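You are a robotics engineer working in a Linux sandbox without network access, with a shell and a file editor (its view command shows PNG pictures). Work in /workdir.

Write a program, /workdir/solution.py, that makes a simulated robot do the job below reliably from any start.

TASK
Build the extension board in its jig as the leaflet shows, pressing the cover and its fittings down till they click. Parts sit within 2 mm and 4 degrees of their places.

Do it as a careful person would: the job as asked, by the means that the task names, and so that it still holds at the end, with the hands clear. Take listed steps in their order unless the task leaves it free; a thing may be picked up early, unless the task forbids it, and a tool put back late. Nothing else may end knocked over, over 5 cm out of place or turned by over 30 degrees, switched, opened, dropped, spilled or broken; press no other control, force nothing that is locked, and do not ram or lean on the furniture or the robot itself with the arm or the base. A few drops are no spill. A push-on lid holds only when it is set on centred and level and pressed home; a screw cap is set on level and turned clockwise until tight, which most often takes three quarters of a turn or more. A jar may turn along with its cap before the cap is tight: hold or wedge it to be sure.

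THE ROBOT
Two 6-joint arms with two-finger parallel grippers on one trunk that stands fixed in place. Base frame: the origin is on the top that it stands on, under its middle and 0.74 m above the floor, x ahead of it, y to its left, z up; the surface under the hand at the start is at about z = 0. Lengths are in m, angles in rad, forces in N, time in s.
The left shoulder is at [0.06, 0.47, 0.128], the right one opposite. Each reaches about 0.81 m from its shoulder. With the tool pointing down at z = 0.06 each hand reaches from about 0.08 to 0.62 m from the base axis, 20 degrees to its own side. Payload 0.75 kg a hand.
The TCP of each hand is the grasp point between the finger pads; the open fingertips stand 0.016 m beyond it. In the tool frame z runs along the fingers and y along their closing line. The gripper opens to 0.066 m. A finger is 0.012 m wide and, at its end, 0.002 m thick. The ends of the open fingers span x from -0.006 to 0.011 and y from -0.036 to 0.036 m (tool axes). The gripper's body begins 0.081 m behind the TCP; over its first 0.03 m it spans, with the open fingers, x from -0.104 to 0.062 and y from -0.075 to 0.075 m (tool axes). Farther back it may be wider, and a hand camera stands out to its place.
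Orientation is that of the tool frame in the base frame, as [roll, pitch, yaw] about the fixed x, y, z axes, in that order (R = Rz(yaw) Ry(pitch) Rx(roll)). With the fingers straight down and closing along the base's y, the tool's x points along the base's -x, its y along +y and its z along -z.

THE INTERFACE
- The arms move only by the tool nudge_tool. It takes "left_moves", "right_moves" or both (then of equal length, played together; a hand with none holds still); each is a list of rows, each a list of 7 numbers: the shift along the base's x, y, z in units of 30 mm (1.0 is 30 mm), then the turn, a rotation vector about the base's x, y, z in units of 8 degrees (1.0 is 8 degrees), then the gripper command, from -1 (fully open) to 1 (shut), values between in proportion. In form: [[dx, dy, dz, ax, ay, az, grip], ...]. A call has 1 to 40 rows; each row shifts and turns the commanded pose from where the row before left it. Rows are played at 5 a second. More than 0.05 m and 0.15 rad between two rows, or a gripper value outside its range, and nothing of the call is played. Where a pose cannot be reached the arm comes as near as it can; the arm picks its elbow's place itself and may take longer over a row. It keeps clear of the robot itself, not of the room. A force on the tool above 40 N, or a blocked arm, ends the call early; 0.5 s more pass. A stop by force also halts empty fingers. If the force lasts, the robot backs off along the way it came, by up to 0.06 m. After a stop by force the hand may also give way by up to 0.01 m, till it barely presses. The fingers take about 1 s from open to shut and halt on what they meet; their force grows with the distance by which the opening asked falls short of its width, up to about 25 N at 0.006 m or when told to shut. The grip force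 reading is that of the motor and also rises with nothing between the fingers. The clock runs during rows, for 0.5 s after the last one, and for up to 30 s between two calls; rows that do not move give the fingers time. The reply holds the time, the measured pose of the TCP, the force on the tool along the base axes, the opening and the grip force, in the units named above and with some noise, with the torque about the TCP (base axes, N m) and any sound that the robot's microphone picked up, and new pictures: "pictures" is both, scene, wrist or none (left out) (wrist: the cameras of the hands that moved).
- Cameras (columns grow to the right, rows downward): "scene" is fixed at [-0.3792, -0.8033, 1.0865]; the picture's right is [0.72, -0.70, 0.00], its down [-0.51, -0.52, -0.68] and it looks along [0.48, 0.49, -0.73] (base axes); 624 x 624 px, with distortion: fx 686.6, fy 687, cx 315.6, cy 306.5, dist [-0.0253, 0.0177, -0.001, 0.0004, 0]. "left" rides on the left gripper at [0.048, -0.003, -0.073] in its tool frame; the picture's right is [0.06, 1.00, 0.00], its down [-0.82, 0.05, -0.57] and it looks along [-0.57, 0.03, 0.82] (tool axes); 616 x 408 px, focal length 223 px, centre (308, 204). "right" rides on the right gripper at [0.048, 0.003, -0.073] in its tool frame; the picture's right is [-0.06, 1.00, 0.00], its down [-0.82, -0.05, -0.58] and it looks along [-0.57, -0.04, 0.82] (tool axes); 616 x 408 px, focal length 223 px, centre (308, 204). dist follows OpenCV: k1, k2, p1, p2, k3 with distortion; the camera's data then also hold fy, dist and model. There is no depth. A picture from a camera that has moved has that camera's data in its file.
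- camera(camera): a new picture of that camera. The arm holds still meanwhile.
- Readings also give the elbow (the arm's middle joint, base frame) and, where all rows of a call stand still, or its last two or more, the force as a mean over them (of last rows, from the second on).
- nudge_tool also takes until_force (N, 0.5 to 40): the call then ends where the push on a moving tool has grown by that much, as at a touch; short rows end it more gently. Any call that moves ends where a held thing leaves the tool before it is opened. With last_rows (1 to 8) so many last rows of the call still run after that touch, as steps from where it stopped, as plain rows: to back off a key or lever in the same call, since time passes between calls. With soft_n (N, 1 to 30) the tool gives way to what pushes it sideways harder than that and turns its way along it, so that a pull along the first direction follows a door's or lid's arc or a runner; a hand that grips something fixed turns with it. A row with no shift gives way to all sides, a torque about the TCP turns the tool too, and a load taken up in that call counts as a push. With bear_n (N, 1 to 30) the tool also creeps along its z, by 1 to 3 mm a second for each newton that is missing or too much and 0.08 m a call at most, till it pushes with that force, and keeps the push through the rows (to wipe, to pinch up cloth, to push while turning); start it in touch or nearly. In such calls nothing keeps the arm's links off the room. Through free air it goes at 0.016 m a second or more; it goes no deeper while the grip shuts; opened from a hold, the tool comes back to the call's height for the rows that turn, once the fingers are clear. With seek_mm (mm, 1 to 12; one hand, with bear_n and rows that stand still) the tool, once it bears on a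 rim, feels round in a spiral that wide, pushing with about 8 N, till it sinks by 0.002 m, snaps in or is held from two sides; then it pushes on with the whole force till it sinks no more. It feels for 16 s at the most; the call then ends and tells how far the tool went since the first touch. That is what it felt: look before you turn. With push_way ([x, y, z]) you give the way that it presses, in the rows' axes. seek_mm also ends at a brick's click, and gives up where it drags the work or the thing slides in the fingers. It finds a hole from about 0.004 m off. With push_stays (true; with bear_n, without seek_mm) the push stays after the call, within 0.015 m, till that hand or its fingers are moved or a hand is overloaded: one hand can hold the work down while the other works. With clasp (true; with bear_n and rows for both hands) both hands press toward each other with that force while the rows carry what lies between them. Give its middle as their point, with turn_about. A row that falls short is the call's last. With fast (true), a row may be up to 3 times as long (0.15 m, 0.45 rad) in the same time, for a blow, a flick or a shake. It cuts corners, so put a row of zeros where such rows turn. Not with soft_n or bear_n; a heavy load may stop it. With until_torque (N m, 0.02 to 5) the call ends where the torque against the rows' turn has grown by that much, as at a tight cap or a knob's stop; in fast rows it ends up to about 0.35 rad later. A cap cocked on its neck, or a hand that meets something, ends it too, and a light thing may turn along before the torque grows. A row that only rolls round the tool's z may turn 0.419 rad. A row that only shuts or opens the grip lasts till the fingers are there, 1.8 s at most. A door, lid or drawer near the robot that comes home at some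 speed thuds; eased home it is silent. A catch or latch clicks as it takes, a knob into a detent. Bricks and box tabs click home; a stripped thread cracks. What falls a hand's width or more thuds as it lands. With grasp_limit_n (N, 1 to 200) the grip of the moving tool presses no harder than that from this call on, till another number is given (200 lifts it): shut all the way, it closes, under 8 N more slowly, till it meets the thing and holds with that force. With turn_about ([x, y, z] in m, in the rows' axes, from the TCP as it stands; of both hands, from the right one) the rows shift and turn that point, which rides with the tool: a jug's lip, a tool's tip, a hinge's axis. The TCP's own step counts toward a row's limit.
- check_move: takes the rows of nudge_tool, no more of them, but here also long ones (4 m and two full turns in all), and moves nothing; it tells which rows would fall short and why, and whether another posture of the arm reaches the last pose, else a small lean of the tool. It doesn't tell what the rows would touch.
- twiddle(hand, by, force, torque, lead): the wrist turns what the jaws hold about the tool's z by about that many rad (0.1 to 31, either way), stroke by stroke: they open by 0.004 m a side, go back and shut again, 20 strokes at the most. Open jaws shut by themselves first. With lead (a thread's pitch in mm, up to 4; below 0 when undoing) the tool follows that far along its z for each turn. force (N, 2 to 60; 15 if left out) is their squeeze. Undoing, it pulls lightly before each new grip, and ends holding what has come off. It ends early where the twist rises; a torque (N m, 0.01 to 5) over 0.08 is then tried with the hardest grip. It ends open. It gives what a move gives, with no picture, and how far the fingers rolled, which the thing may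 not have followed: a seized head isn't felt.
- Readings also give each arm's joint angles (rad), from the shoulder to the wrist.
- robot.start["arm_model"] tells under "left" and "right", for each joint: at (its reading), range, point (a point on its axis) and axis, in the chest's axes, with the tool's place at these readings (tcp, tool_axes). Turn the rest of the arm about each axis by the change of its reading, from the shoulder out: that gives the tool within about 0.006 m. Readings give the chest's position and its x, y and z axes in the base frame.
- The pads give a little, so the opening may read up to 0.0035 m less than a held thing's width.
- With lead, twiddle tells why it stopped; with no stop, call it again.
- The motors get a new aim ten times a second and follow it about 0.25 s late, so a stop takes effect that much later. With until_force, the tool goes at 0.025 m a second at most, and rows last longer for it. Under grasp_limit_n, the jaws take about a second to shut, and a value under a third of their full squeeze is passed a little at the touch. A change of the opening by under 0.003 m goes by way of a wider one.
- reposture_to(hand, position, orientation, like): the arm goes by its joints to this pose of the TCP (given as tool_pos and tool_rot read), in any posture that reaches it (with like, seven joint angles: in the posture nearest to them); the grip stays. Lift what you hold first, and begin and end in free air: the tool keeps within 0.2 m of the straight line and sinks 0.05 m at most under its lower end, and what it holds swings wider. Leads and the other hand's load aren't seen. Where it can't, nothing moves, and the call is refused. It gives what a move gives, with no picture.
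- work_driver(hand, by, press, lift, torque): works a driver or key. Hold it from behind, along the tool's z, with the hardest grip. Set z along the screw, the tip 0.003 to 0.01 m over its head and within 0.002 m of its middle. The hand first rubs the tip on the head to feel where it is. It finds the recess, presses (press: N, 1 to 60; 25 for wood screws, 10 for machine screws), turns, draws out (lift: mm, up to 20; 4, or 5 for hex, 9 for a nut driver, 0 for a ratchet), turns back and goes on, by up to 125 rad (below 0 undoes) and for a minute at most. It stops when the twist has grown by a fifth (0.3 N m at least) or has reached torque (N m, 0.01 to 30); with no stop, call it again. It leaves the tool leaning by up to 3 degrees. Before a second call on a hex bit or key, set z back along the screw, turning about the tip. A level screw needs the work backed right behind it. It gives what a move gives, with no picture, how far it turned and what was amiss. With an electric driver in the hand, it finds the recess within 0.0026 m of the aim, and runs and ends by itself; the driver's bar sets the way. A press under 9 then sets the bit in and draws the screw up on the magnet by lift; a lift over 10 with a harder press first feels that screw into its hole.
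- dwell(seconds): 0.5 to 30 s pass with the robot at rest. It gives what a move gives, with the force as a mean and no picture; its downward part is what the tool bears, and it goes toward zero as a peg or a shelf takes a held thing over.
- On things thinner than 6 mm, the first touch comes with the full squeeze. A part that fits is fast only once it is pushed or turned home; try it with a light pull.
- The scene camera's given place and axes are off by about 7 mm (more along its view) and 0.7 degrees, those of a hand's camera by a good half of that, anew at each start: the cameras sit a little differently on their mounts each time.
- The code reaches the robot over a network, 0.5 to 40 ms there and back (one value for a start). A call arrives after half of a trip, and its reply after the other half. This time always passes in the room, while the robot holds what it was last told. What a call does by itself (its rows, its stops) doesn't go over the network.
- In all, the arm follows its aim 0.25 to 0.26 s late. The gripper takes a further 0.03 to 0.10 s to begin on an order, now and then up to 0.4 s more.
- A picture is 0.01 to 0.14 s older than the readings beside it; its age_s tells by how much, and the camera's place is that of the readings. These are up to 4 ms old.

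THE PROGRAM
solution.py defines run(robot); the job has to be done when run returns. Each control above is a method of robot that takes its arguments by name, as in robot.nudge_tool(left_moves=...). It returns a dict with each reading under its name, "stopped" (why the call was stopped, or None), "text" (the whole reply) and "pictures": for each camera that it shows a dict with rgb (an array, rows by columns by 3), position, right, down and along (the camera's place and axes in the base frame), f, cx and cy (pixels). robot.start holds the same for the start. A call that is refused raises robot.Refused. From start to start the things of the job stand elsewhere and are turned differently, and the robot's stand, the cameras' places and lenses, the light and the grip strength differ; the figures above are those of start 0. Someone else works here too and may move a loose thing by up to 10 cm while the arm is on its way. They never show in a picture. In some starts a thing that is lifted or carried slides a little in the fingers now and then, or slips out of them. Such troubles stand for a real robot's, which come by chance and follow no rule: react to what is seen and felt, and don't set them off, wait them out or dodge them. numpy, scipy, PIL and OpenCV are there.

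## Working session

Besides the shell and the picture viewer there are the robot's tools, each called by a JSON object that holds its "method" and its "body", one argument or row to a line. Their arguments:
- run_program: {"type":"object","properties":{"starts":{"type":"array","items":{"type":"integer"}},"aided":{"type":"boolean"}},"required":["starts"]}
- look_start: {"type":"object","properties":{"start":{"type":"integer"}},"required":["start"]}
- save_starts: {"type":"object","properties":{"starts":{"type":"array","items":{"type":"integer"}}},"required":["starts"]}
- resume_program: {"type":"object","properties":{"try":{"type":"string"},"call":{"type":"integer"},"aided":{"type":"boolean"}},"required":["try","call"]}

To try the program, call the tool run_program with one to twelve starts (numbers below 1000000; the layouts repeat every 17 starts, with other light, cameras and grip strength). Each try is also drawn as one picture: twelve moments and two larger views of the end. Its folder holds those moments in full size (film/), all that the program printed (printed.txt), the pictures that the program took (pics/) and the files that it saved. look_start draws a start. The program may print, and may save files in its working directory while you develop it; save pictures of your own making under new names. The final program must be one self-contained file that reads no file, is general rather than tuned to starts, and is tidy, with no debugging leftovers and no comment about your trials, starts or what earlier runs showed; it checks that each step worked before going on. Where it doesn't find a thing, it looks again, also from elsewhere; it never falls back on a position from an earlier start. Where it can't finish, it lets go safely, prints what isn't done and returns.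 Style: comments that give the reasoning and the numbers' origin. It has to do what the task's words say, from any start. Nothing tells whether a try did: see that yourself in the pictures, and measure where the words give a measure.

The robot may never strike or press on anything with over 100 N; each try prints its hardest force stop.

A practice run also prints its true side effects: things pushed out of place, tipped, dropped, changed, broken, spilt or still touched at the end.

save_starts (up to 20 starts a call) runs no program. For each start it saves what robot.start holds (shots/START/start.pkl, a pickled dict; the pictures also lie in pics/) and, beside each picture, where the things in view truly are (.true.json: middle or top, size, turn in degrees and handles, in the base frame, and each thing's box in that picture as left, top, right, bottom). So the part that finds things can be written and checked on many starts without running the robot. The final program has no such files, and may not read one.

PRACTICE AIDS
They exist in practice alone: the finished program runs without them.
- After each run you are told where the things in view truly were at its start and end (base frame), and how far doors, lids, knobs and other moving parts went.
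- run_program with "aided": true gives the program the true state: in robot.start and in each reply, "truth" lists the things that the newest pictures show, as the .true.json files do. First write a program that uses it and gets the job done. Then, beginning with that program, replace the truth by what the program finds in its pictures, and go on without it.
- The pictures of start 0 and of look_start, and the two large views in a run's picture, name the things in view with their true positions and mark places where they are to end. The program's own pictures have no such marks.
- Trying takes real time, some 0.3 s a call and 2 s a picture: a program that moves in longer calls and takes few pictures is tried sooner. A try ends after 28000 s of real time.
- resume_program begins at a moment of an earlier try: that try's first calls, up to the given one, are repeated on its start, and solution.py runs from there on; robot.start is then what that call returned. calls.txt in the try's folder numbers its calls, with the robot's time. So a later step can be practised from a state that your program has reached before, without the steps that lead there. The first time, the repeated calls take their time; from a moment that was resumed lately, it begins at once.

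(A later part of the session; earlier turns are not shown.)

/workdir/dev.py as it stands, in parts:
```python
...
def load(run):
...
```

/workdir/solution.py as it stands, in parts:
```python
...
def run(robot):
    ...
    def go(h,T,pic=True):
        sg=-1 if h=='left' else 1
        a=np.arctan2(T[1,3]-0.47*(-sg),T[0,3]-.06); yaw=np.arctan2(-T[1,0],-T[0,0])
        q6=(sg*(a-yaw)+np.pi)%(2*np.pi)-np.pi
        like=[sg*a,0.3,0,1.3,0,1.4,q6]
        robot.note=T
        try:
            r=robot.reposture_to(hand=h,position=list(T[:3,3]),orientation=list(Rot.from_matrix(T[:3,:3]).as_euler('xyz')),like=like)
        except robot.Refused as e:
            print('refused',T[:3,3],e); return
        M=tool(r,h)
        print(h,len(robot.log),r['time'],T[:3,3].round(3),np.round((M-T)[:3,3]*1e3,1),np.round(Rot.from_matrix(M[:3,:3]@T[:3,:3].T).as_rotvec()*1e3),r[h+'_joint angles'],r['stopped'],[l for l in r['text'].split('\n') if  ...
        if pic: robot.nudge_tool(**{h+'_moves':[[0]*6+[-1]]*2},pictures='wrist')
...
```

View /workdir/v/a.png

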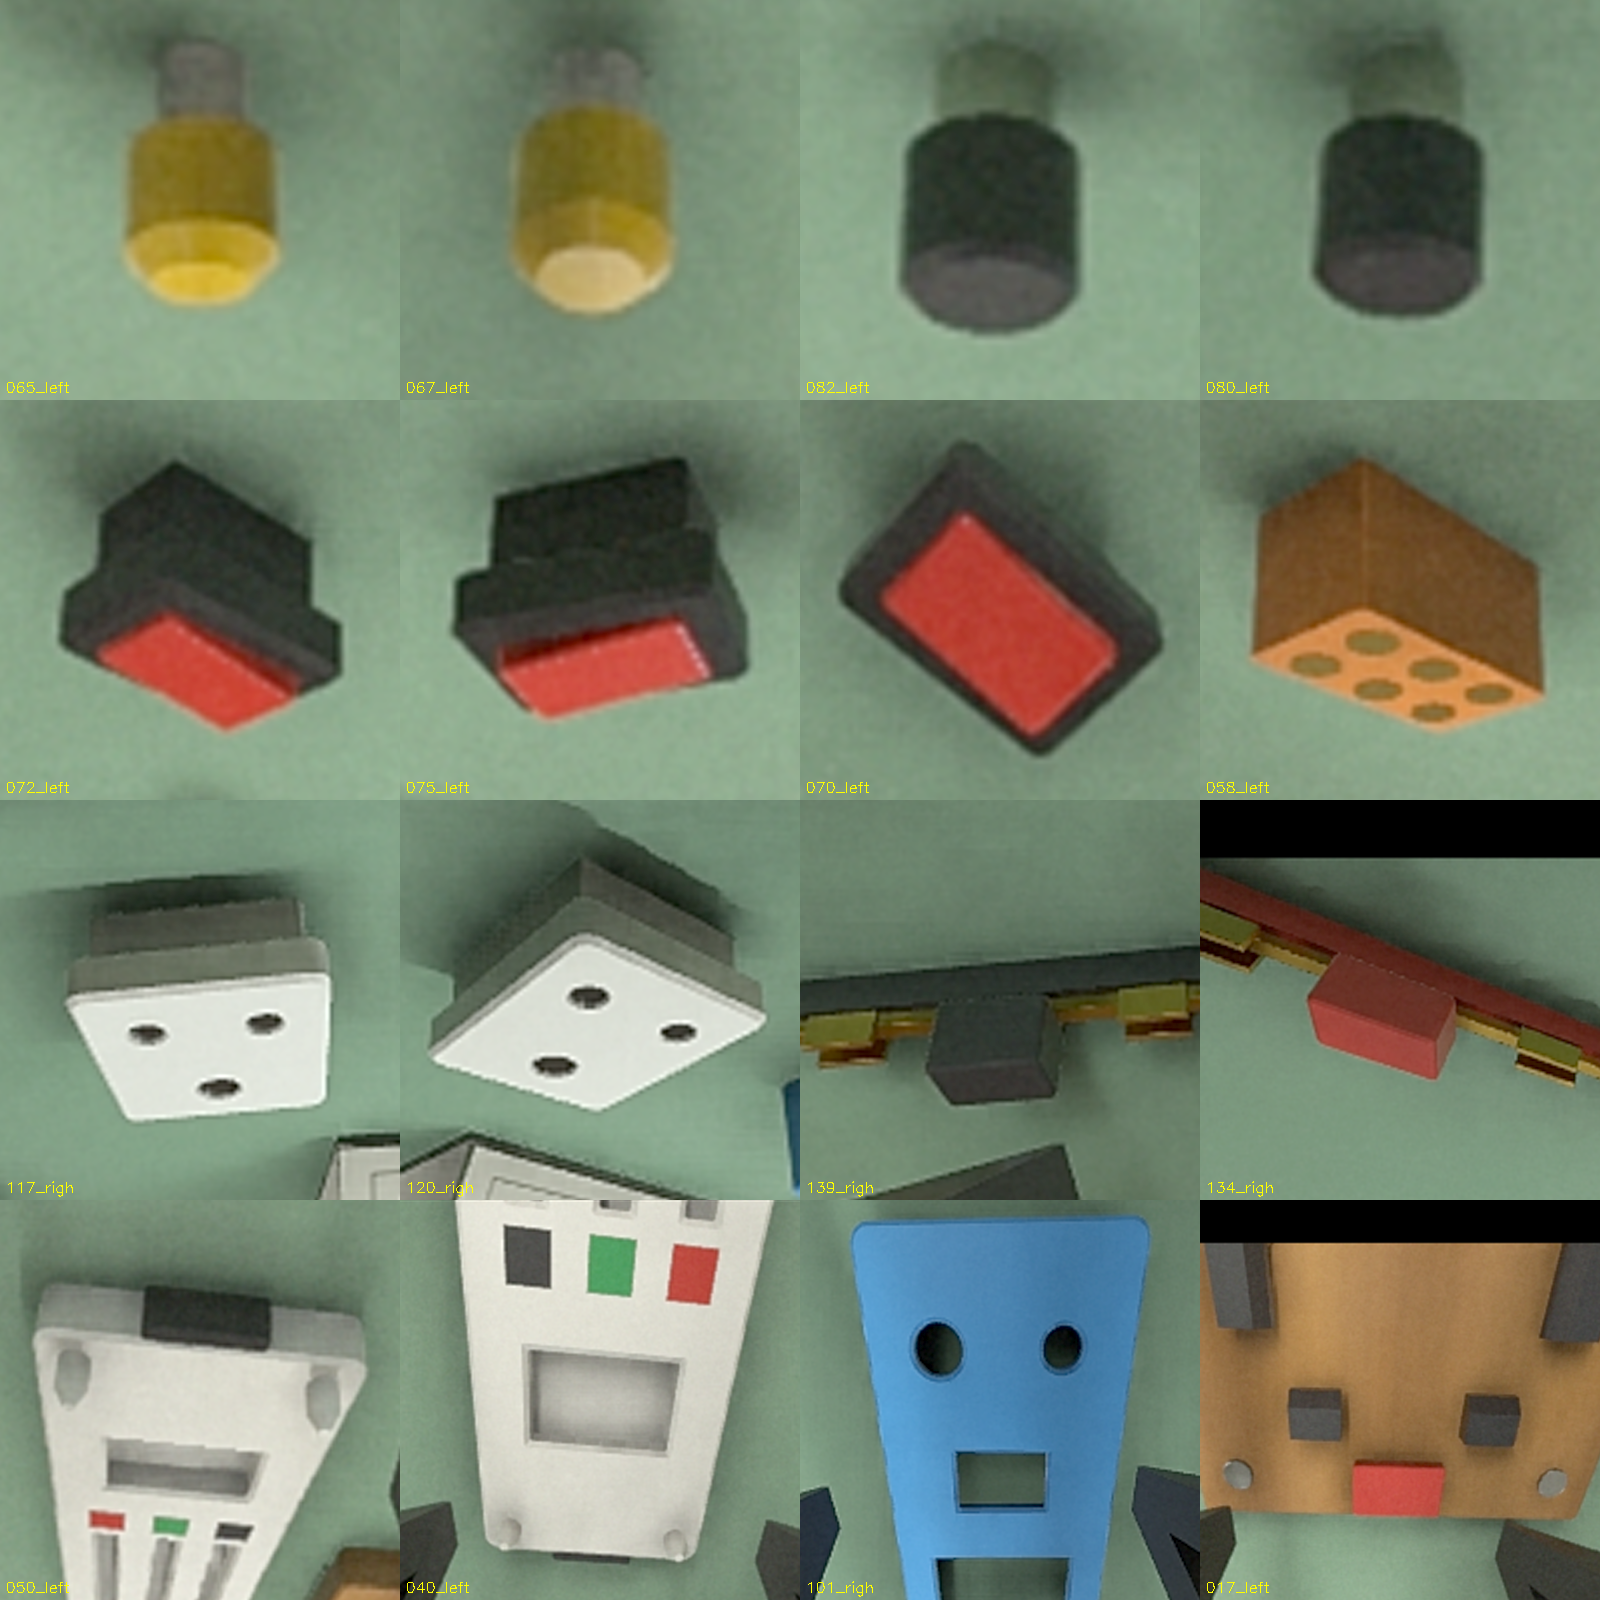

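View /workdir/v/b.png

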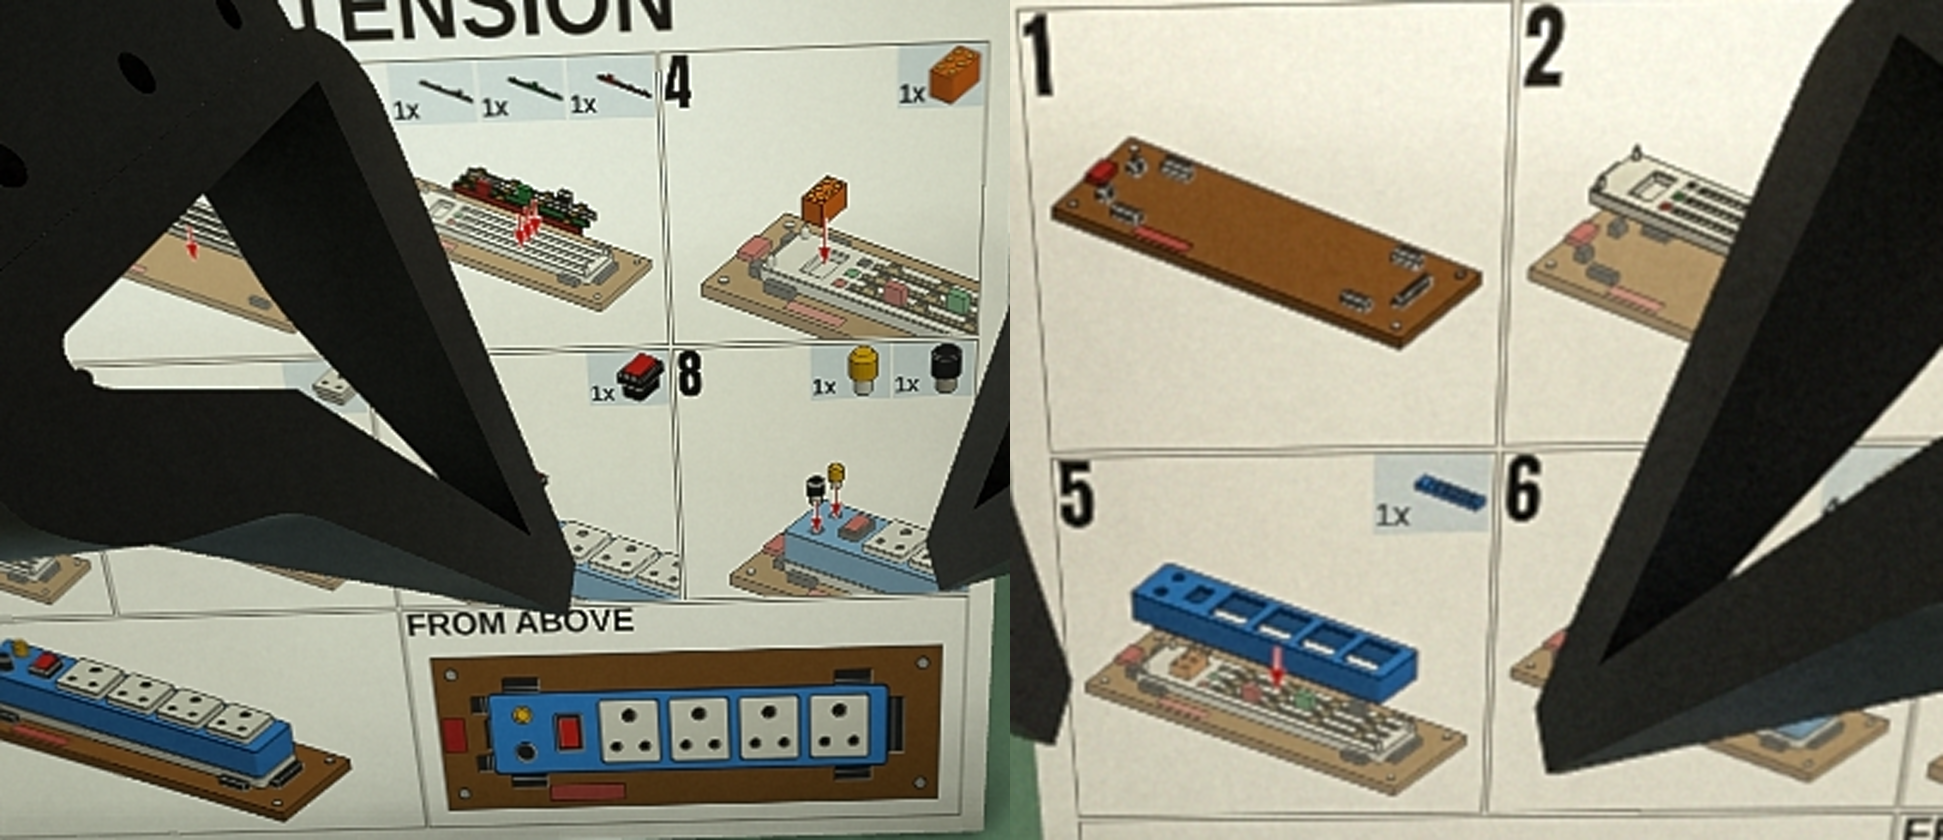

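```bash
mkdir -p /workdir/src; cd /workdir; cat > src/a_geom.py <<'EOF'
import itertools

import cv2
import numpy as np
from scipy import ndimage
from scipy.spatial.transform import Rotation

DEG = np.pi / 180


# ---------------------------------------------------------------------------------------------
# Poses: 4 x 4 matrices in mm. A twist is [shift in mm, rotation vector in rad].
# ---------------------------------------------------------------------------------------------

def rot(vector):
    return cv2.Rodrigues(np.array(vector, float))[0]


def pose(place=(0, 0, 0), turn=None):
    T = np.eye(4)
    T[:3, 3] = place
    if turn is not None:
        T[:3, :3] = turn
    return T


def flat(x, y, z=0.0, yaw=0.0):
    return pose((x, y, z), rot((0, 0, yaw)))


def inv(T):
    return pose(-T[:3, :3].T @ T[:3, 3], T[:3, :3].T)


def carry(T, points):
    return np.asarray(points, float) @ T[:3, :3].T + T[:3, 3]


def rotvec(R):
    return Rotation.from_matrix(R).as_rotvec()


def from_twist(twist):
    return pose(twist[:3], rot(twist[3:6]))


def to_twist(T):
    return np.r_[T[:3, 3], rotvec(T[:3, :3])]


def adjoint(T):
    """Turns a twist given in the frame T into the same motion in T's parent frame."""
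    A = np.kron(np.eye(2), T[:3, :3])
    A[:3, 3:] = np.cross(T[:3, 3], T[:3, :3], axisb=0, axisc=0)
    return A


def yaw_of(T):
    return np.arctan2(T[1, 0] - T[0, 1], T[0, 0] + T[1, 1])


def tilt_of(T):
    return np.arccos(np.clip(T[2, 2], -1, 1))


def wrap(angle):
    return (angle + np.pi) % (2 * np.pi) - np.pi


def spread(shift, turn):
    """Covariance of a twist from standard deviations in mm and degrees."""
    return np.diag(np.r_[np.broadcast_to(shift, 3), np.broadcast_to(turn, 3) * DEG] ** 2)
EOF
cat > src/b_mesh.py <<'EOF'
from a_geom import *
#<
# ---------------------------------------------------------------------------------------------
# Meshes
# ---------------------------------------------------------------------------------------------

def oblong(length, width, z, x=0.0, y=0.0, radius=0.0):
    """A level, anticlockwise outline; rounded corners get two facets each."""
    points = []
    for quarter, (sx, sy) in enumerate(((1, 1), (-1, 1), (-1, -1), (1, -1))):
        for angle in (np.array([0, 0.5, 1]) + quarter) * np.pi / 2 if radius else [0]:
            points.append([x + sx * (length / 2 - radius) + radius * np.cos(angle),
                           y + sy * (width / 2 - radius) + radius * np.sin(angle), z])
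    return np.array(points)


def circle(radius, z, x=0.0, y=0.0, sides=16):
    angles = np.arange(sides) * 2 * np.pi / sides
    radius = radius * (1 + (np.pi / sides) ** 2 / 3)  # gives the polygon the circle's area
    return np.c_[x + radius * np.cos(angles), y + radius * np.sin(angles), np.full(sides, z)]


class Mesh:
    """Convex coloured faces, some with convex holes, and the edges between them."""

    def __init__(self):
        self.faces, self.colours = [], []

    def face(self, outline, colour, holes=()):
        self.faces.append([np.asarray(outline, float), *holes])
        self.colours.append(colour)

    def skin(self, rings, colour):
        """Walls between outlines. Going upward they face out, going downward they line a hole."""
        for low, high in zip(rings, rings[1:]):
            for i in range(len(low)):
                self.face([low[i - 1], low[i], high[i], high[i - 1]], colour)

    def solid(self, rings, colour, holes=()):
        self.face(rings[0][::-1], colour)
        self.skin(rings, colour)
        self.face(rings[-1], colour, holes)

    def box(self, length, width, bottom, top, colour, x=0.0, y=0.0):
        self.solid([oblong(length, width, z, x, y) for z in (bottom, top)], colour)

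    def done(self):
        self.colours = np.array(self.colours, float)
        outlines = [rings[0] for rings in self.faces]
        normals = np.array([np.cross(o, np.roll(o, -1, 0)).sum(0) for o in outlines])
        self.normals = normals / np.linalg.norm(normals, axis=1)[:, None]
        self.anchors = np.array([o[0] for o in outlines])
        rings = [ring for face in self.faces for ring in face]
        self.corners = np.vstack(rings)
        self.successors = np.vstack([np.roll(ring, -1, 0) for ring in rings])
        bounds = np.cumsum([0] + [len(ring) for ring in rings])
        spans = iter(zip(bounds, bounds[1:]))
        self.spans = [[slice(*next(spans)) for _ in face] for face in self.faces]
        self.starts = np.array([span[0].start for span in self.spans])
        shared = {}
        for f, span in enumerate(self.spans):
            for i in range(span[0].start, span[-1].stop):
                ends = (tuple(self.corners[i].round(3)), tuple(self.successors[i].round(3)))
                shared.setdefault(frozenset(ends), []).append((i, f))
        self.edges = np.array([users[0][0] for users in shared.values()])
        self.sides = np.array([(users[0][1], users[-1][1]) for users in shared.values()])
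        a, b = self.sides.T
        self.sharp = ((a == b) | ((self.normals[a] * self.normals[b]).sum(1) < 0.8)
                      | (self.colours[a] != self.colours[b]).any(1))
        self.low, self.high = self.corners.min(0), self.corners.max(0)
        return self
EOF
cat > src/d_vision.py <<'EOF'
from c_models import *
#<
# ---------------------------------------------------------------------------------------------
# Fitting meshes to a picture. Across every visible edge of a mesh, the colour profile that the
# meshes predict is slid over the picture's; the pose that explains most matches is then sought.
# ---------------------------------------------------------------------------------------------

STEP = 0.5   # px between the points of a profile
HALF = 7     # points on each side of an edge that a predicted profile has


class View:
    """One picture of a hand camera. `camera` is its best known pose in the base frame."""

    def __init__(self, picture, camera):
        self.rgb = np.asarray(picture["rgb"], np.float32)[..., :3]
        self.f = picture["f"]
        self.centre = np.array([picture["cx"], picture["cy"]]) - 0.5  # pixel middles are whole
        self.size = np.array(self.rgb.shape[1::-1])
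        self.camera = camera
        self.hidden = np.zeros(self.rgb.shape[:2], bool)

    def project(self, points):
        return points[..., :2] / np.maximum(points[..., 2:], 1e-3) * self.f + self.centre

    def rays(self, uv):
        uv = np.asarray(uv, float)
        return np.concatenate([(uv - self.centre) / self.f, np.ones(uv.shape[:-1] + (1,))], -1)

    def ground(self, uv, z):
        """Where the rays through these pixels meet the level plane at height z."""
        rays = self.rays(uv) @ self.camera[:3, :3].T
        reach = (z - self.camera[2, 3]) / np.minimum(rays[..., 2:], -1e-3)
        return self.camera[:3, 3] + rays * reach

    def shows(self, uv, margin=1):
        inside = ((uv >= margin) & (uv <= self.size - 1 - margin)).all(-1)
        pixel = np.clip(np.round(uv), 0, self.size - 1).astype(int)
        return inside & ~self.hidden[pixel[..., 1], pixel[..., 0]]

    def sample(self, uv):
        uv = uv.astype(np.float32)
        return cv2.remap(self.rgb, uv[..., 0], uv[..., 1], cv2.INTER_CUBIC,
                         borderMode=cv2.BORDER_REPLICATE)

    def cast(self, scene, uv):
        """Colour, depth and index of what `scene` (mesh, pose in camera) shows at these pixels."""
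        order = np.argsort(uv[:, 0])
        u, v = uv[order].T
        rays = self.rays(uv[order])
        colour = np.tile(np.array(TABLE, float), (len(u), 1))
        depth, owner = np.full(len(u), np.inf), np.full(len(u), -1)
        for index, (mesh, T) in enumerate(scene):
            corners = carry(T, mesh.corners)
            normals = mesh.normals @ T[:3, :3].T
            offsets = (normals * carry(T, mesh.anchors)).sum(1)
            pixels = self.project(corners)
            low = np.minimum.reduceat(pixels, mesh.starts)
            high = np.maximum.reduceat(pixels, mesh.starts)
            first, last = np.searchsorted(u, low[:, 0]), np.searchsorted(u, high[:, 0])
            wanted = ((offsets < 0) & (last > first) & (high[:, 1] > v.min()) & (low[:, 1] < v.max())
                      & (np.maximum.reduceat(corners[:, 2], mesh.starts) > 1))
            if not wanted.any():
                continue
            walls = np.cross(corners, carry(T, mesh.successors))
            # The light comes from above: upright faces show about half as bright as level ones.
            shade = 0.5 + 0.5 * np.clip(normals @ self.camera[2, :3], -0.3, 1)
            for f in np.flatnonzero(wanted):
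                rows = v[first[f]:last[f]]
                hit = first[f] + np.flatnonzero((rows >= low[f, 1]) & (rows <= high[f, 1]))
                for k, span in enumerate(mesh.spans[f]):
                    if len(hit):
                        hit = hit[((rays[hit] @ walls[span].T).max(1) <= 0) == (k == 0)]
                if len(hit):
                    along = offsets[f] / (rays[hit] @ normals[f])
                    nearer = along < depth[hit]
                    hit = hit[nearer]
                    depth[hit], owner[hit] = along[nearer], index
                    colour[hit] = mesh.colours[f] * shade[f]
        back = np.argsort(order)
        return colour[back], depth[back], owner[back]

    def edge_points(self, mesh, T, spacing):
        """Points on the outline and creases of a mesh, with the edge's normal in the picture."""
        eye = inv(T)[:3, 3]
        facing = ((eye - mesh.anchors) * mesh.normals).sum(1) > 0
        seen = facing[mesh.sides].sum(1)
        edges = mesh.edges[(seen == 1) | ((seen == 2) & mesh.sharp)]
        a, b = mesh.corners[edges], mesh.successors[edges]
        # Steps of at most 0.5 mm are thinned to the wanted spacing, which is in pixels.
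        counts = np.ceil(np.linalg.norm(b - a, axis=1) / 0.5).astype(int)
        which = np.repeat(np.arange(len(edges)), counts)
        share = (np.arange(len(which)) - (np.cumsum(counts) - counts)[which] + 0.5) / counts[which]
        points = a[which] + (b - a)[which] * share[:, None]
        in_camera = carry(T, points)
        uv = self.project(in_camera)
        tangent = self.project(carry(T, points + ((b - a) / counts[:, None])[which])) - uv
        length = np.linalg.norm(tangent, axis=1) * ((in_camera[:, 2] > 15) & self.shows(uv, 3))
        keep = np.flatnonzero(np.diff(np.floor(np.cumsum(length) / spacing), prepend=0))
        normal = tangent[keep, ::-1] * [-1, 1] / length[keep, None]
        return points[keep], uv[keep], normal, edges[which[keep]], share[keep]


class Edges:
    """The visible edge points of one body, each with its match score at every offset."""

    def __init__(self, view, body, T, others, reach, spacing, most=450):
        self.view = view
        scene = [(mesh, T @ place) for mesh, place in body] + others
        found = [view.edge_points(mesh, T @ place, spacing) for mesh, place in body]
        X = np.vstack([carry(place, f[0]) for (_, place), f in zip(body, found)])
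        uv, normal, self.edge, self.share = (np.concatenate([f[k] for f in found]) for k in (1, 2, 3, 4))
        self.piece = np.repeat(np.arange(len(body)), [len(f[0]) for f in found])
        keep = np.arange(len(X))
        if len(X):
            beside = uv[:, None] + normal[:, None] * np.array([-0.1, 0.1])[:, None]
            colour, depth, _ = view.cast(scene, beside.reshape(-1, 2))
            keep = np.flatnonzero((depth.reshape(-1, 2).max(1) > carry(T, X)[:, 2] - 0.3)
                                  & (np.abs(colour[::2] - colour[1::2]).max(1) > 14)
                                  & view.shows(uv + 2.5 * normal) & view.shows(uv - 2.5 * normal))
        if len(keep) > most:
            keep = keep[np.linspace(0, len(keep) - 1, most).astype(int)]
        self.X, self.uv, self.normal = X[keep], uv[keep], normal[keep]
        self.edge, self.share, self.piece = self.edge[keep], self.share[keep], self.piece[keep]
        self.count = len(keep)
        if self.count:
            self._match(scene, int(reach / STEP))

    def _match(self, scene, reach):
        view, uv, normal = self.view, self.uv[:, None], self.normal[:, None]

        def line(half):
            return uv + normal * ((np.arange(-half, half) + 0.5) * STEP)[:, None]

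        predicted = view.cast(scene, line(HALF).reshape(-1, 2))[0].reshape(self.count, -1, 3)
        window = np.hanning(2 * HALF + 1)[1:-1, None] ** 0.5
        predicted = np.diff(ndimage.gaussian_filter1d(predicted, 0.8 / STEP, 1, mode="nearest"), axis=1)
        predicted *= window
        self.brighter = np.sign(predicted[:, HALF - 1].sum(1))
        expected = np.linalg.norm(predicted, axis=(1, 2)) + 1e-6
        points, tangent = line(HALF + reach), normal[..., ::-1] * [-1, 1]
        actual = np.diff(sum(view.sample(points + k * tangent) for k in (-0.8, 0, 0.8)) / 3, axis=1)
        actual *= view.shows(points)[:, 1:, None]
        slides = np.lib.stride_tricks.sliding_window_view(actual, 2 * HALF - 1, axis=1)
        match = np.einsum("nsct,ntc->ns", slides, predicted * window / expected[:, None, None])
        energy = np.einsum("nsct,nsct,t->ns", slides, slides, window[:, 0] ** 2)
        # Correlation, damped where the picture's edge is far weaker than predicted or than noise.
        floor = (0.15 * expected[:, None]) ** 2 + 3.0 ** 2
        self.score = np.maximum(match / np.sqrt(energy + floor), 0) ** 2
        left, mid, right = match[:, :-2], match[:, 1:-1], match[:, 2:]
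        peak = (mid > left) & (mid >= right)
        shift = 0.5 * (left - right) / np.minimum(left - 2 * mid + right, -1e-6)
        self.reach = reach
        self.peak_at = (np.arange(1 - reach, reach) + np.where(peak, shift, 0)) * STEP
        self.peak_score = np.where(peak, self.score[:, 1:-1], 0)

    def offsets(self, T):
        """How far the points have moved across their edges at pose T, and its derivative."""
        points = carry(T, self.X)
        moved = ((self.view.project(points) - self.uv) * self.normal).sum(1)
        pull = np.c_[self.normal, -(self.normal * points[:, :2]).sum(1) / points[:, 2]]
        pull = (pull * self.view.f / points[:, 2:]) @ T[:3, :3]
        return moved, np.c_[pull, np.cross(self.X, pull)]

    def nearest(self, moved, width):
        """For each point the best peak within about `width` px: its distance and its weight."""
        miss = self.peak_at - moved[:, None]
        weight = self.peak_score ** 2 * np.exp(-0.5 * (miss / width) ** 2)
        best = weight.argmax(1), np.arange(self.count)
        return miss[best[::-1]], weight[best[::-1]]


class Fit:
    """A body's pose in the camera, what the picture says about it, and how well it matches."""

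    def __init__(self, T):
        self.T, self.quality, self.count = T, 0.0, 0
        self.information, self.gradient = np.zeros((6, 6)), np.zeros(6)


def settle(edges, T, expected, stiffness, widths):
    """Robust Gauss-Newton steps from T, held to the expected pose by its uncertainty."""
    fit = Fit(T)
    for width in widths:
        moved, J = edges.offsets(fit.T)
        miss, weight = edges.nearest(moved, width)
        # Neighbouring points share their errors, so many of them count as only a few dozen.
        weight = weight / 0.25 ** 2 / (1 + weight.sum() / 40)
        fit.information, gradient = J.T @ (J * weight[:, None]), J.T @ (weight * miss)
        step = np.linalg.solve(fit.information + stiffness,
                               gradient - stiffness @ to_twist(inv(expected) @ fit.T))
        fit.T, fit.gradient = fit.T @ from_twist(step), gradient - fit.information @ step
    fit.quality = np.sqrt(edges.nearest(edges.offsets(fit.T)[0], 0.6)[1]).mean()
    fit.count, fit.edges = edges.count, edges
    off = to_twist(inv(expected) @ fit.T)
    fit.surprise = off @ stiffness @ off
    return fit


def fit_body(view, body, expected, doubt, others=(), spacing=2.5, rounds=2):
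    """Fits `body` (meshes with their places) near the `expected` pose in the camera's frame.

    `doubt` is the covariance of that pose as a twist in the body's frame, and `others` are meshes
    with poses in the camera's frame that hide the body or show behind it.
    """
    others, stiffness, fit = list(others), np.linalg.inv(doubt), Fit(expected)
    root = np.linalg.cholesky(doubt)
    middle = np.mean([carry(place, (m.low + m.high) / 2) for m, place in body], 0)
    blur = np.sqrt(np.linalg.eigvalsh(doubt[:3, :3])[-1]) * view.f / np.linalg.norm(carry(expected, middle))
    edges = Edges(view, body, expected, others, np.clip(3 * blur + 3, 5, 30), spacing, 250)
    if edges.count < 8:
        return fit
    # Many poses are tried on the score curves at once, in ever smaller clouds round the best.
    J = edges.offsets(expected)[1] @ root
    random, best = np.random.default_rng(0), np.zeros((1, 6))
    scale = max(np.sqrt((J ** 2).sum(1).mean()), 0.5)
    for size in (1.3, 0.5, 0.2, 0.08):
        if size < 1 and size * scale < 0.4:
            break
        tried = np.vstack([best, best[np.arange(900) % len(best)] + size * random.normal(size=(900, 6))])
        slack = int(np.clip(0.5 * size * scale / STEP, 1, 7))
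        curves = ndimage.gaussian_filter1d(ndimage.maximum_filter1d(edges.score, slack, 1), slack / 2, 1)
        at = np.round(tried @ J.T / STEP).astype(int) + edges.reach
        curves = np.pad(curves, ((0, 0), (1, 1)))
        merit = curves[np.arange(edges.count), np.clip(at + 1, 0, 2 * edges.reach + 2)].mean(1)
        best = tried[np.argsort(0.003 * (tried ** 2).sum(1) - merit)[:12]]
    fit = max((settle(edges, expected @ from_twist(root @ guess), expected, stiffness, (2, 1.5, 1, 0.7))
               for guess in best[:3]), key=lambda f: f.quality - 0.003 * f.surprise)
    for _ in range(rounds):
        edges = Edges(view, body, fit.T, others, 4, spacing)
        if edges.count < 8:
            return Fit(expected)
        fit = settle(edges, fit.T, expected, stiffness, (1.5, 1, 0.7, 0.5, 0.5))
    return fit
EOF
cat > src/c_models.py <<'EOF'
from b_mesh import *
#<
TABLE = (105, 140, 110)
WOOD, DARK, RED, STEEL = (160, 105, 45), (50, 48, 48), (195, 45, 40), (125, 120, 115)
WHITE, BLUE, ORANGE, YELLOW = (215, 213, 205), (70, 145, 220), (230, 130, 50), (220, 175, 30)
GREEN, BRASS = (40, 130, 55), (125, 105, 30)
def dim(c,k): return tuple(k*np.array(c))
P=dict(jl=336,jw=104,jh=8,jr=2, sl=262,sw=58,sh=12,sr=4, cl=262,cw=58,ch=28,cr=4)
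def models(P):
    M={}
    m=Mesh(); m.solid([oblong(P['jl'],P['jw'],z,radius=P['jr']) for z in (0,P['jh'])],WOOD); M['jig']=m.done()
    m=Mesh(); m.solid([oblong(P['sl'],P['sw'],z,radius=P['sr']) for z in (0,P['sh'])],WHITE); M['shell']=m.done()
    m=Mesh(); m.solid([oblong(P['cl'],P['cw'],z,radius=P['cr']) for z in (0,P['ch'])],BLUE); M['cover']=m.done()
    return M
EOF
cat > vis.py <<'EOF'
import sys; sys.path.insert(0,'/workdir/src')
from d_vision import *
import dev
np.set_printoptions(precision=2,suppress=True,linewidth=200)
def campose(p): 
    R=np.array([p['right'],p['down'],p['along']]).T
    return pose(np.array(p['position'])*1000,Rotation.from_matrix(R).as_matrix())
def overlay(view,items,scale=2,roi=None,fits=()):
    im=cv2.resize(np.clip(255*(view.rgb/255)**0.8,0,255).astype(np.uint8)[...,::-1],None,fx=scale,fy=scale,interpolation=cv2.INTER_CUBIC)
    for f in fits:
        if not f.count: continue
        e=f.edges; mv,_=e.offsets(f.T); miss,w=e.nearest(mv,0.6)
        for uv,ww in zip(view.project(carry(f.T,e.X)),w):
            cv2.circle(im,tuple(np.round(((uv+.5)*scale-.5)*16).astype(int)),16,(0,255,255) if ww>0.1 else (255,0,255),-1,cv2.LINE_AA,4)
    for m,T in items:
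        X,uv,n,_,_=view.edge_points(m,T,1.5)
        if not len(X): continue
        d=np.maximum(view.cast(items,uv+.1*n)[1],view.cast(items,uv-.1*n)[1])
        for p in uv[d>carry(T,X)[:,2]-.3]:
            cv2.circle(im,tuple(np.round(((p+.5)*scale-.5)*16).astype(int)),8,(255,255,0),-1,cv2.LINE_AA,4)
    if roi is not None:
        x0,y0,x1,y1=[int(a*scale) for a in roi]; im=im[max(y0,0):y1,max(x0,0):x1]
    return im
def render(view,scene):
    uv=np.stack(np.meshgrid(np.arange(view.size[0]),np.arange(view.size[1])),-1).reshape(-1,2).astype(float)
    return view.cast(scene,uv)[0].reshape(view.size[1],view.size[0],3)[...,::-1].astype(np.uint8)
def tile(ims,cols,out):
    H=max(i.shape[0] for i in ims); W=max(i.shape[1] for i in ims)
    ims=[cv2.copyMakeBorder(i,0,H-i.shape[0],0,W-i.shape[1],0) for i in ims]
    while len(ims)%cols: ims.append(ims[0]*0)
    cv2.imwrite(out,np.vstack([np.hstack(ims[i:i+cols]) for i in range(0,len(ims),cols)]))
def rectify(view,T,z,x0,x1,y0,y1,k=6,grid=10):
    xs=np.arange(x0,x1,1/k); ys=np.arange(y1,y0,-1/k)
    g=np.stack(np.meshgrid(xs,ys),-1); g=np.concatenate([g,np.full(g.shape[:2]+(1,),z)],-1)
    im=np.clip(255*(np.clip(view.sample(view.project(carry(T,g))),0,255)/255)**.8,0,255).astype(np.uint8)[...,::-1].copy()
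    for x in range(int(np.ceil(x0/grid))*grid,int(x1),grid):
        c=int(round((x-x0)*k)); im[::3,c]=(0,255,255); cv2.putText(im,str(x),(c+1,10),0,.35,(0,255,255))
    for y in range(int(np.ceil(y0/grid))*grid,int(y1),grid):
        c=int(round((y1-y)*k)); im[min(c,len(im)-1),::3]=(0,255,255); cv2.putText(im,str(y),(1,c-1),0,.35,(0,255,255))
    return im
EOF
cat > t1.py <<'EOF'
from vis import *
import json,time
M=models(P)
def V(run,name):
    p=json.load(open(f'runs/{run}/pics/{name}.json')); p['rgb']=cv2.imread(f'runs/{run}/pics/{name}.png')[...,::-1]
    return View(p,campose(p))
if __name__=='__main__':
  ims=[];rs=[]
  for run,name,k,W,z in [('005_start5','048_left','shell',flat(331,299.5,0,-93*DEG),12),('005_start5','038_left','shell',flat(331,299.5,0,-93*DEG),12),('005_start5','101_right','cover',flat(429,-75,0,86*DEG),28),('003_start5','049_left','jig',flat(312,-55,0,-90*DEG),8)]:
    v=V(run,name); T=inv(v.camera)@W
    doubt=spread([5,5,3],1)+adjoint(inv(T))@spread(4,2.5)@adjoint(inv(T)).T
    t=time.time(); f=fit_body(v,[(M[k],np.eye(4))],T,doubt); f=fit_body(v,[(M[k],np.eye(4))],f.T,doubt/9)
    print(name,f.quality,f.count,time.time()-t,to_twist(inv(v.camera)@W@inv(f.T))*[1,1,1,57,57,57])
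    ims.append(overlay(v,[(M[k],T)],1.5,fits=[f])); rs.append(rectify(v,f.T,z,-175,175,-56 if k=='jig' else -34,56 if k=='jig' else 34,5))
  tile(ims,2,'v/a.png'); cv2.imwrite('v/b.png',np.vstack(rs))
EOF
python3 t1.py
```

```text
048_left 0.8791943539601533 426 0.10782885551452637 [ 0.83 -0.38  0.75 -0.77  0.21  0.62]
038_left 0.8053998516173485 314 0.07821202278137207 [ 1.97  2.16  2.02  0.59 -0.45  0.56]
101_right 0.6566527179592778 339 0.07610917091369629 [ 7.25  8.74  2.48 -0.54 -1.83 -0.33]
049_left 0.3686053630613198 428 0.07926559448242188 [ 5.03 18.23  4.46 -1.03  2.48  1.82]
```

View /workdir/v/a.png

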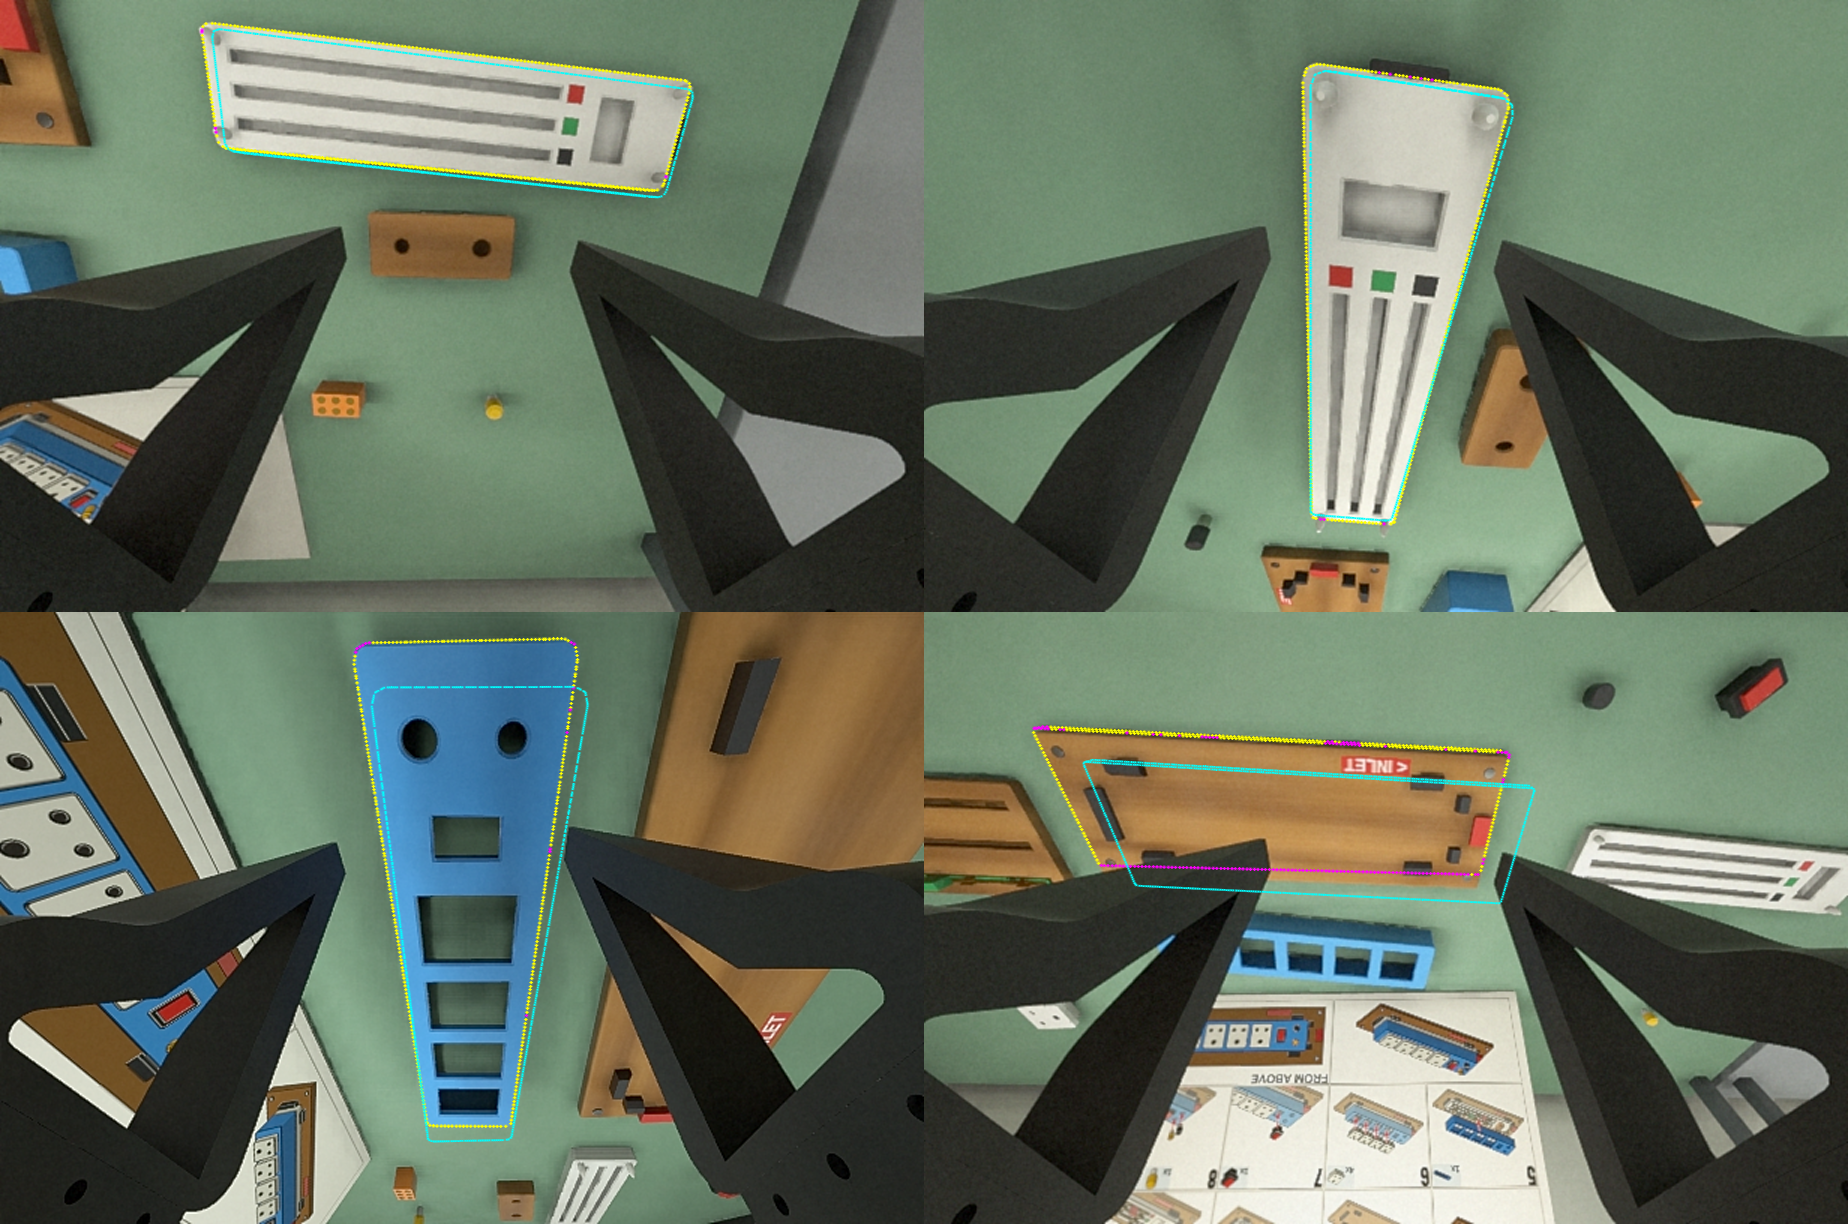

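```bash
cd /workdir; cat > t2.py <<'EOF'
from t1 import *
best=[]
v=V('003_start5','049_left')
for jw in (108,110,112,114,116,118,120):
    P['jw']=jw; M=models(P); T=inv(v.camera)@flat(300,-70,0,-90*DEG)
    doubt=spread([5,5,3],1)+adjoint(inv(T))@spread(3,1.5)@adjoint(inv(T)).T
    f=fit_body(v,[(M['jig'],np.eye(4))],T,doubt); f=fit_body(v,[(M['jig'],np.eye(4))],f.T,doubt/9)
    print(jw,f.quality,to_twist(v.camera@f.T)*[1,1,1,57.3,57.3,57.3]); best.append((f.quality,jw,f))
q,jw,f=max(best,key=lambda a:a[0])
im=cv2.imread('v/b.png'); n=68*5
cv2.imwrite('v/b.png',np.vstack([im[:3*n],rectify(v,f.T,8,-175,175,-62,62,5)]))
EOF
python3 t2.py
```

```text
108 0.41280040143291985 [290.38 -67.04  12.16  -0.79  -0.12 -89.57]
110 0.38666281978211764 [292.09 -71.33   7.45  -0.74  -0.21 -89.57]
112 0.4303529477240584 [294.27 -81.17   0.17   0.45   0.48 -89.4 ]
114 0.43893770017332706 [295.38 -79.52  -1.65  -0.84  -0.22 -89.6 ]
116 0.4644596145924161 [296.48 -77.89  -3.36  -2.24  -0.77 -89.77]
118 0.45013433851111917 [297.65 -76.03  -4.93  -3.45  -1.7  -89.95]
120 0.43026566113937975 [298.78 -74.37  -6.22  -4.49  -2.57 -90.1 ]
```

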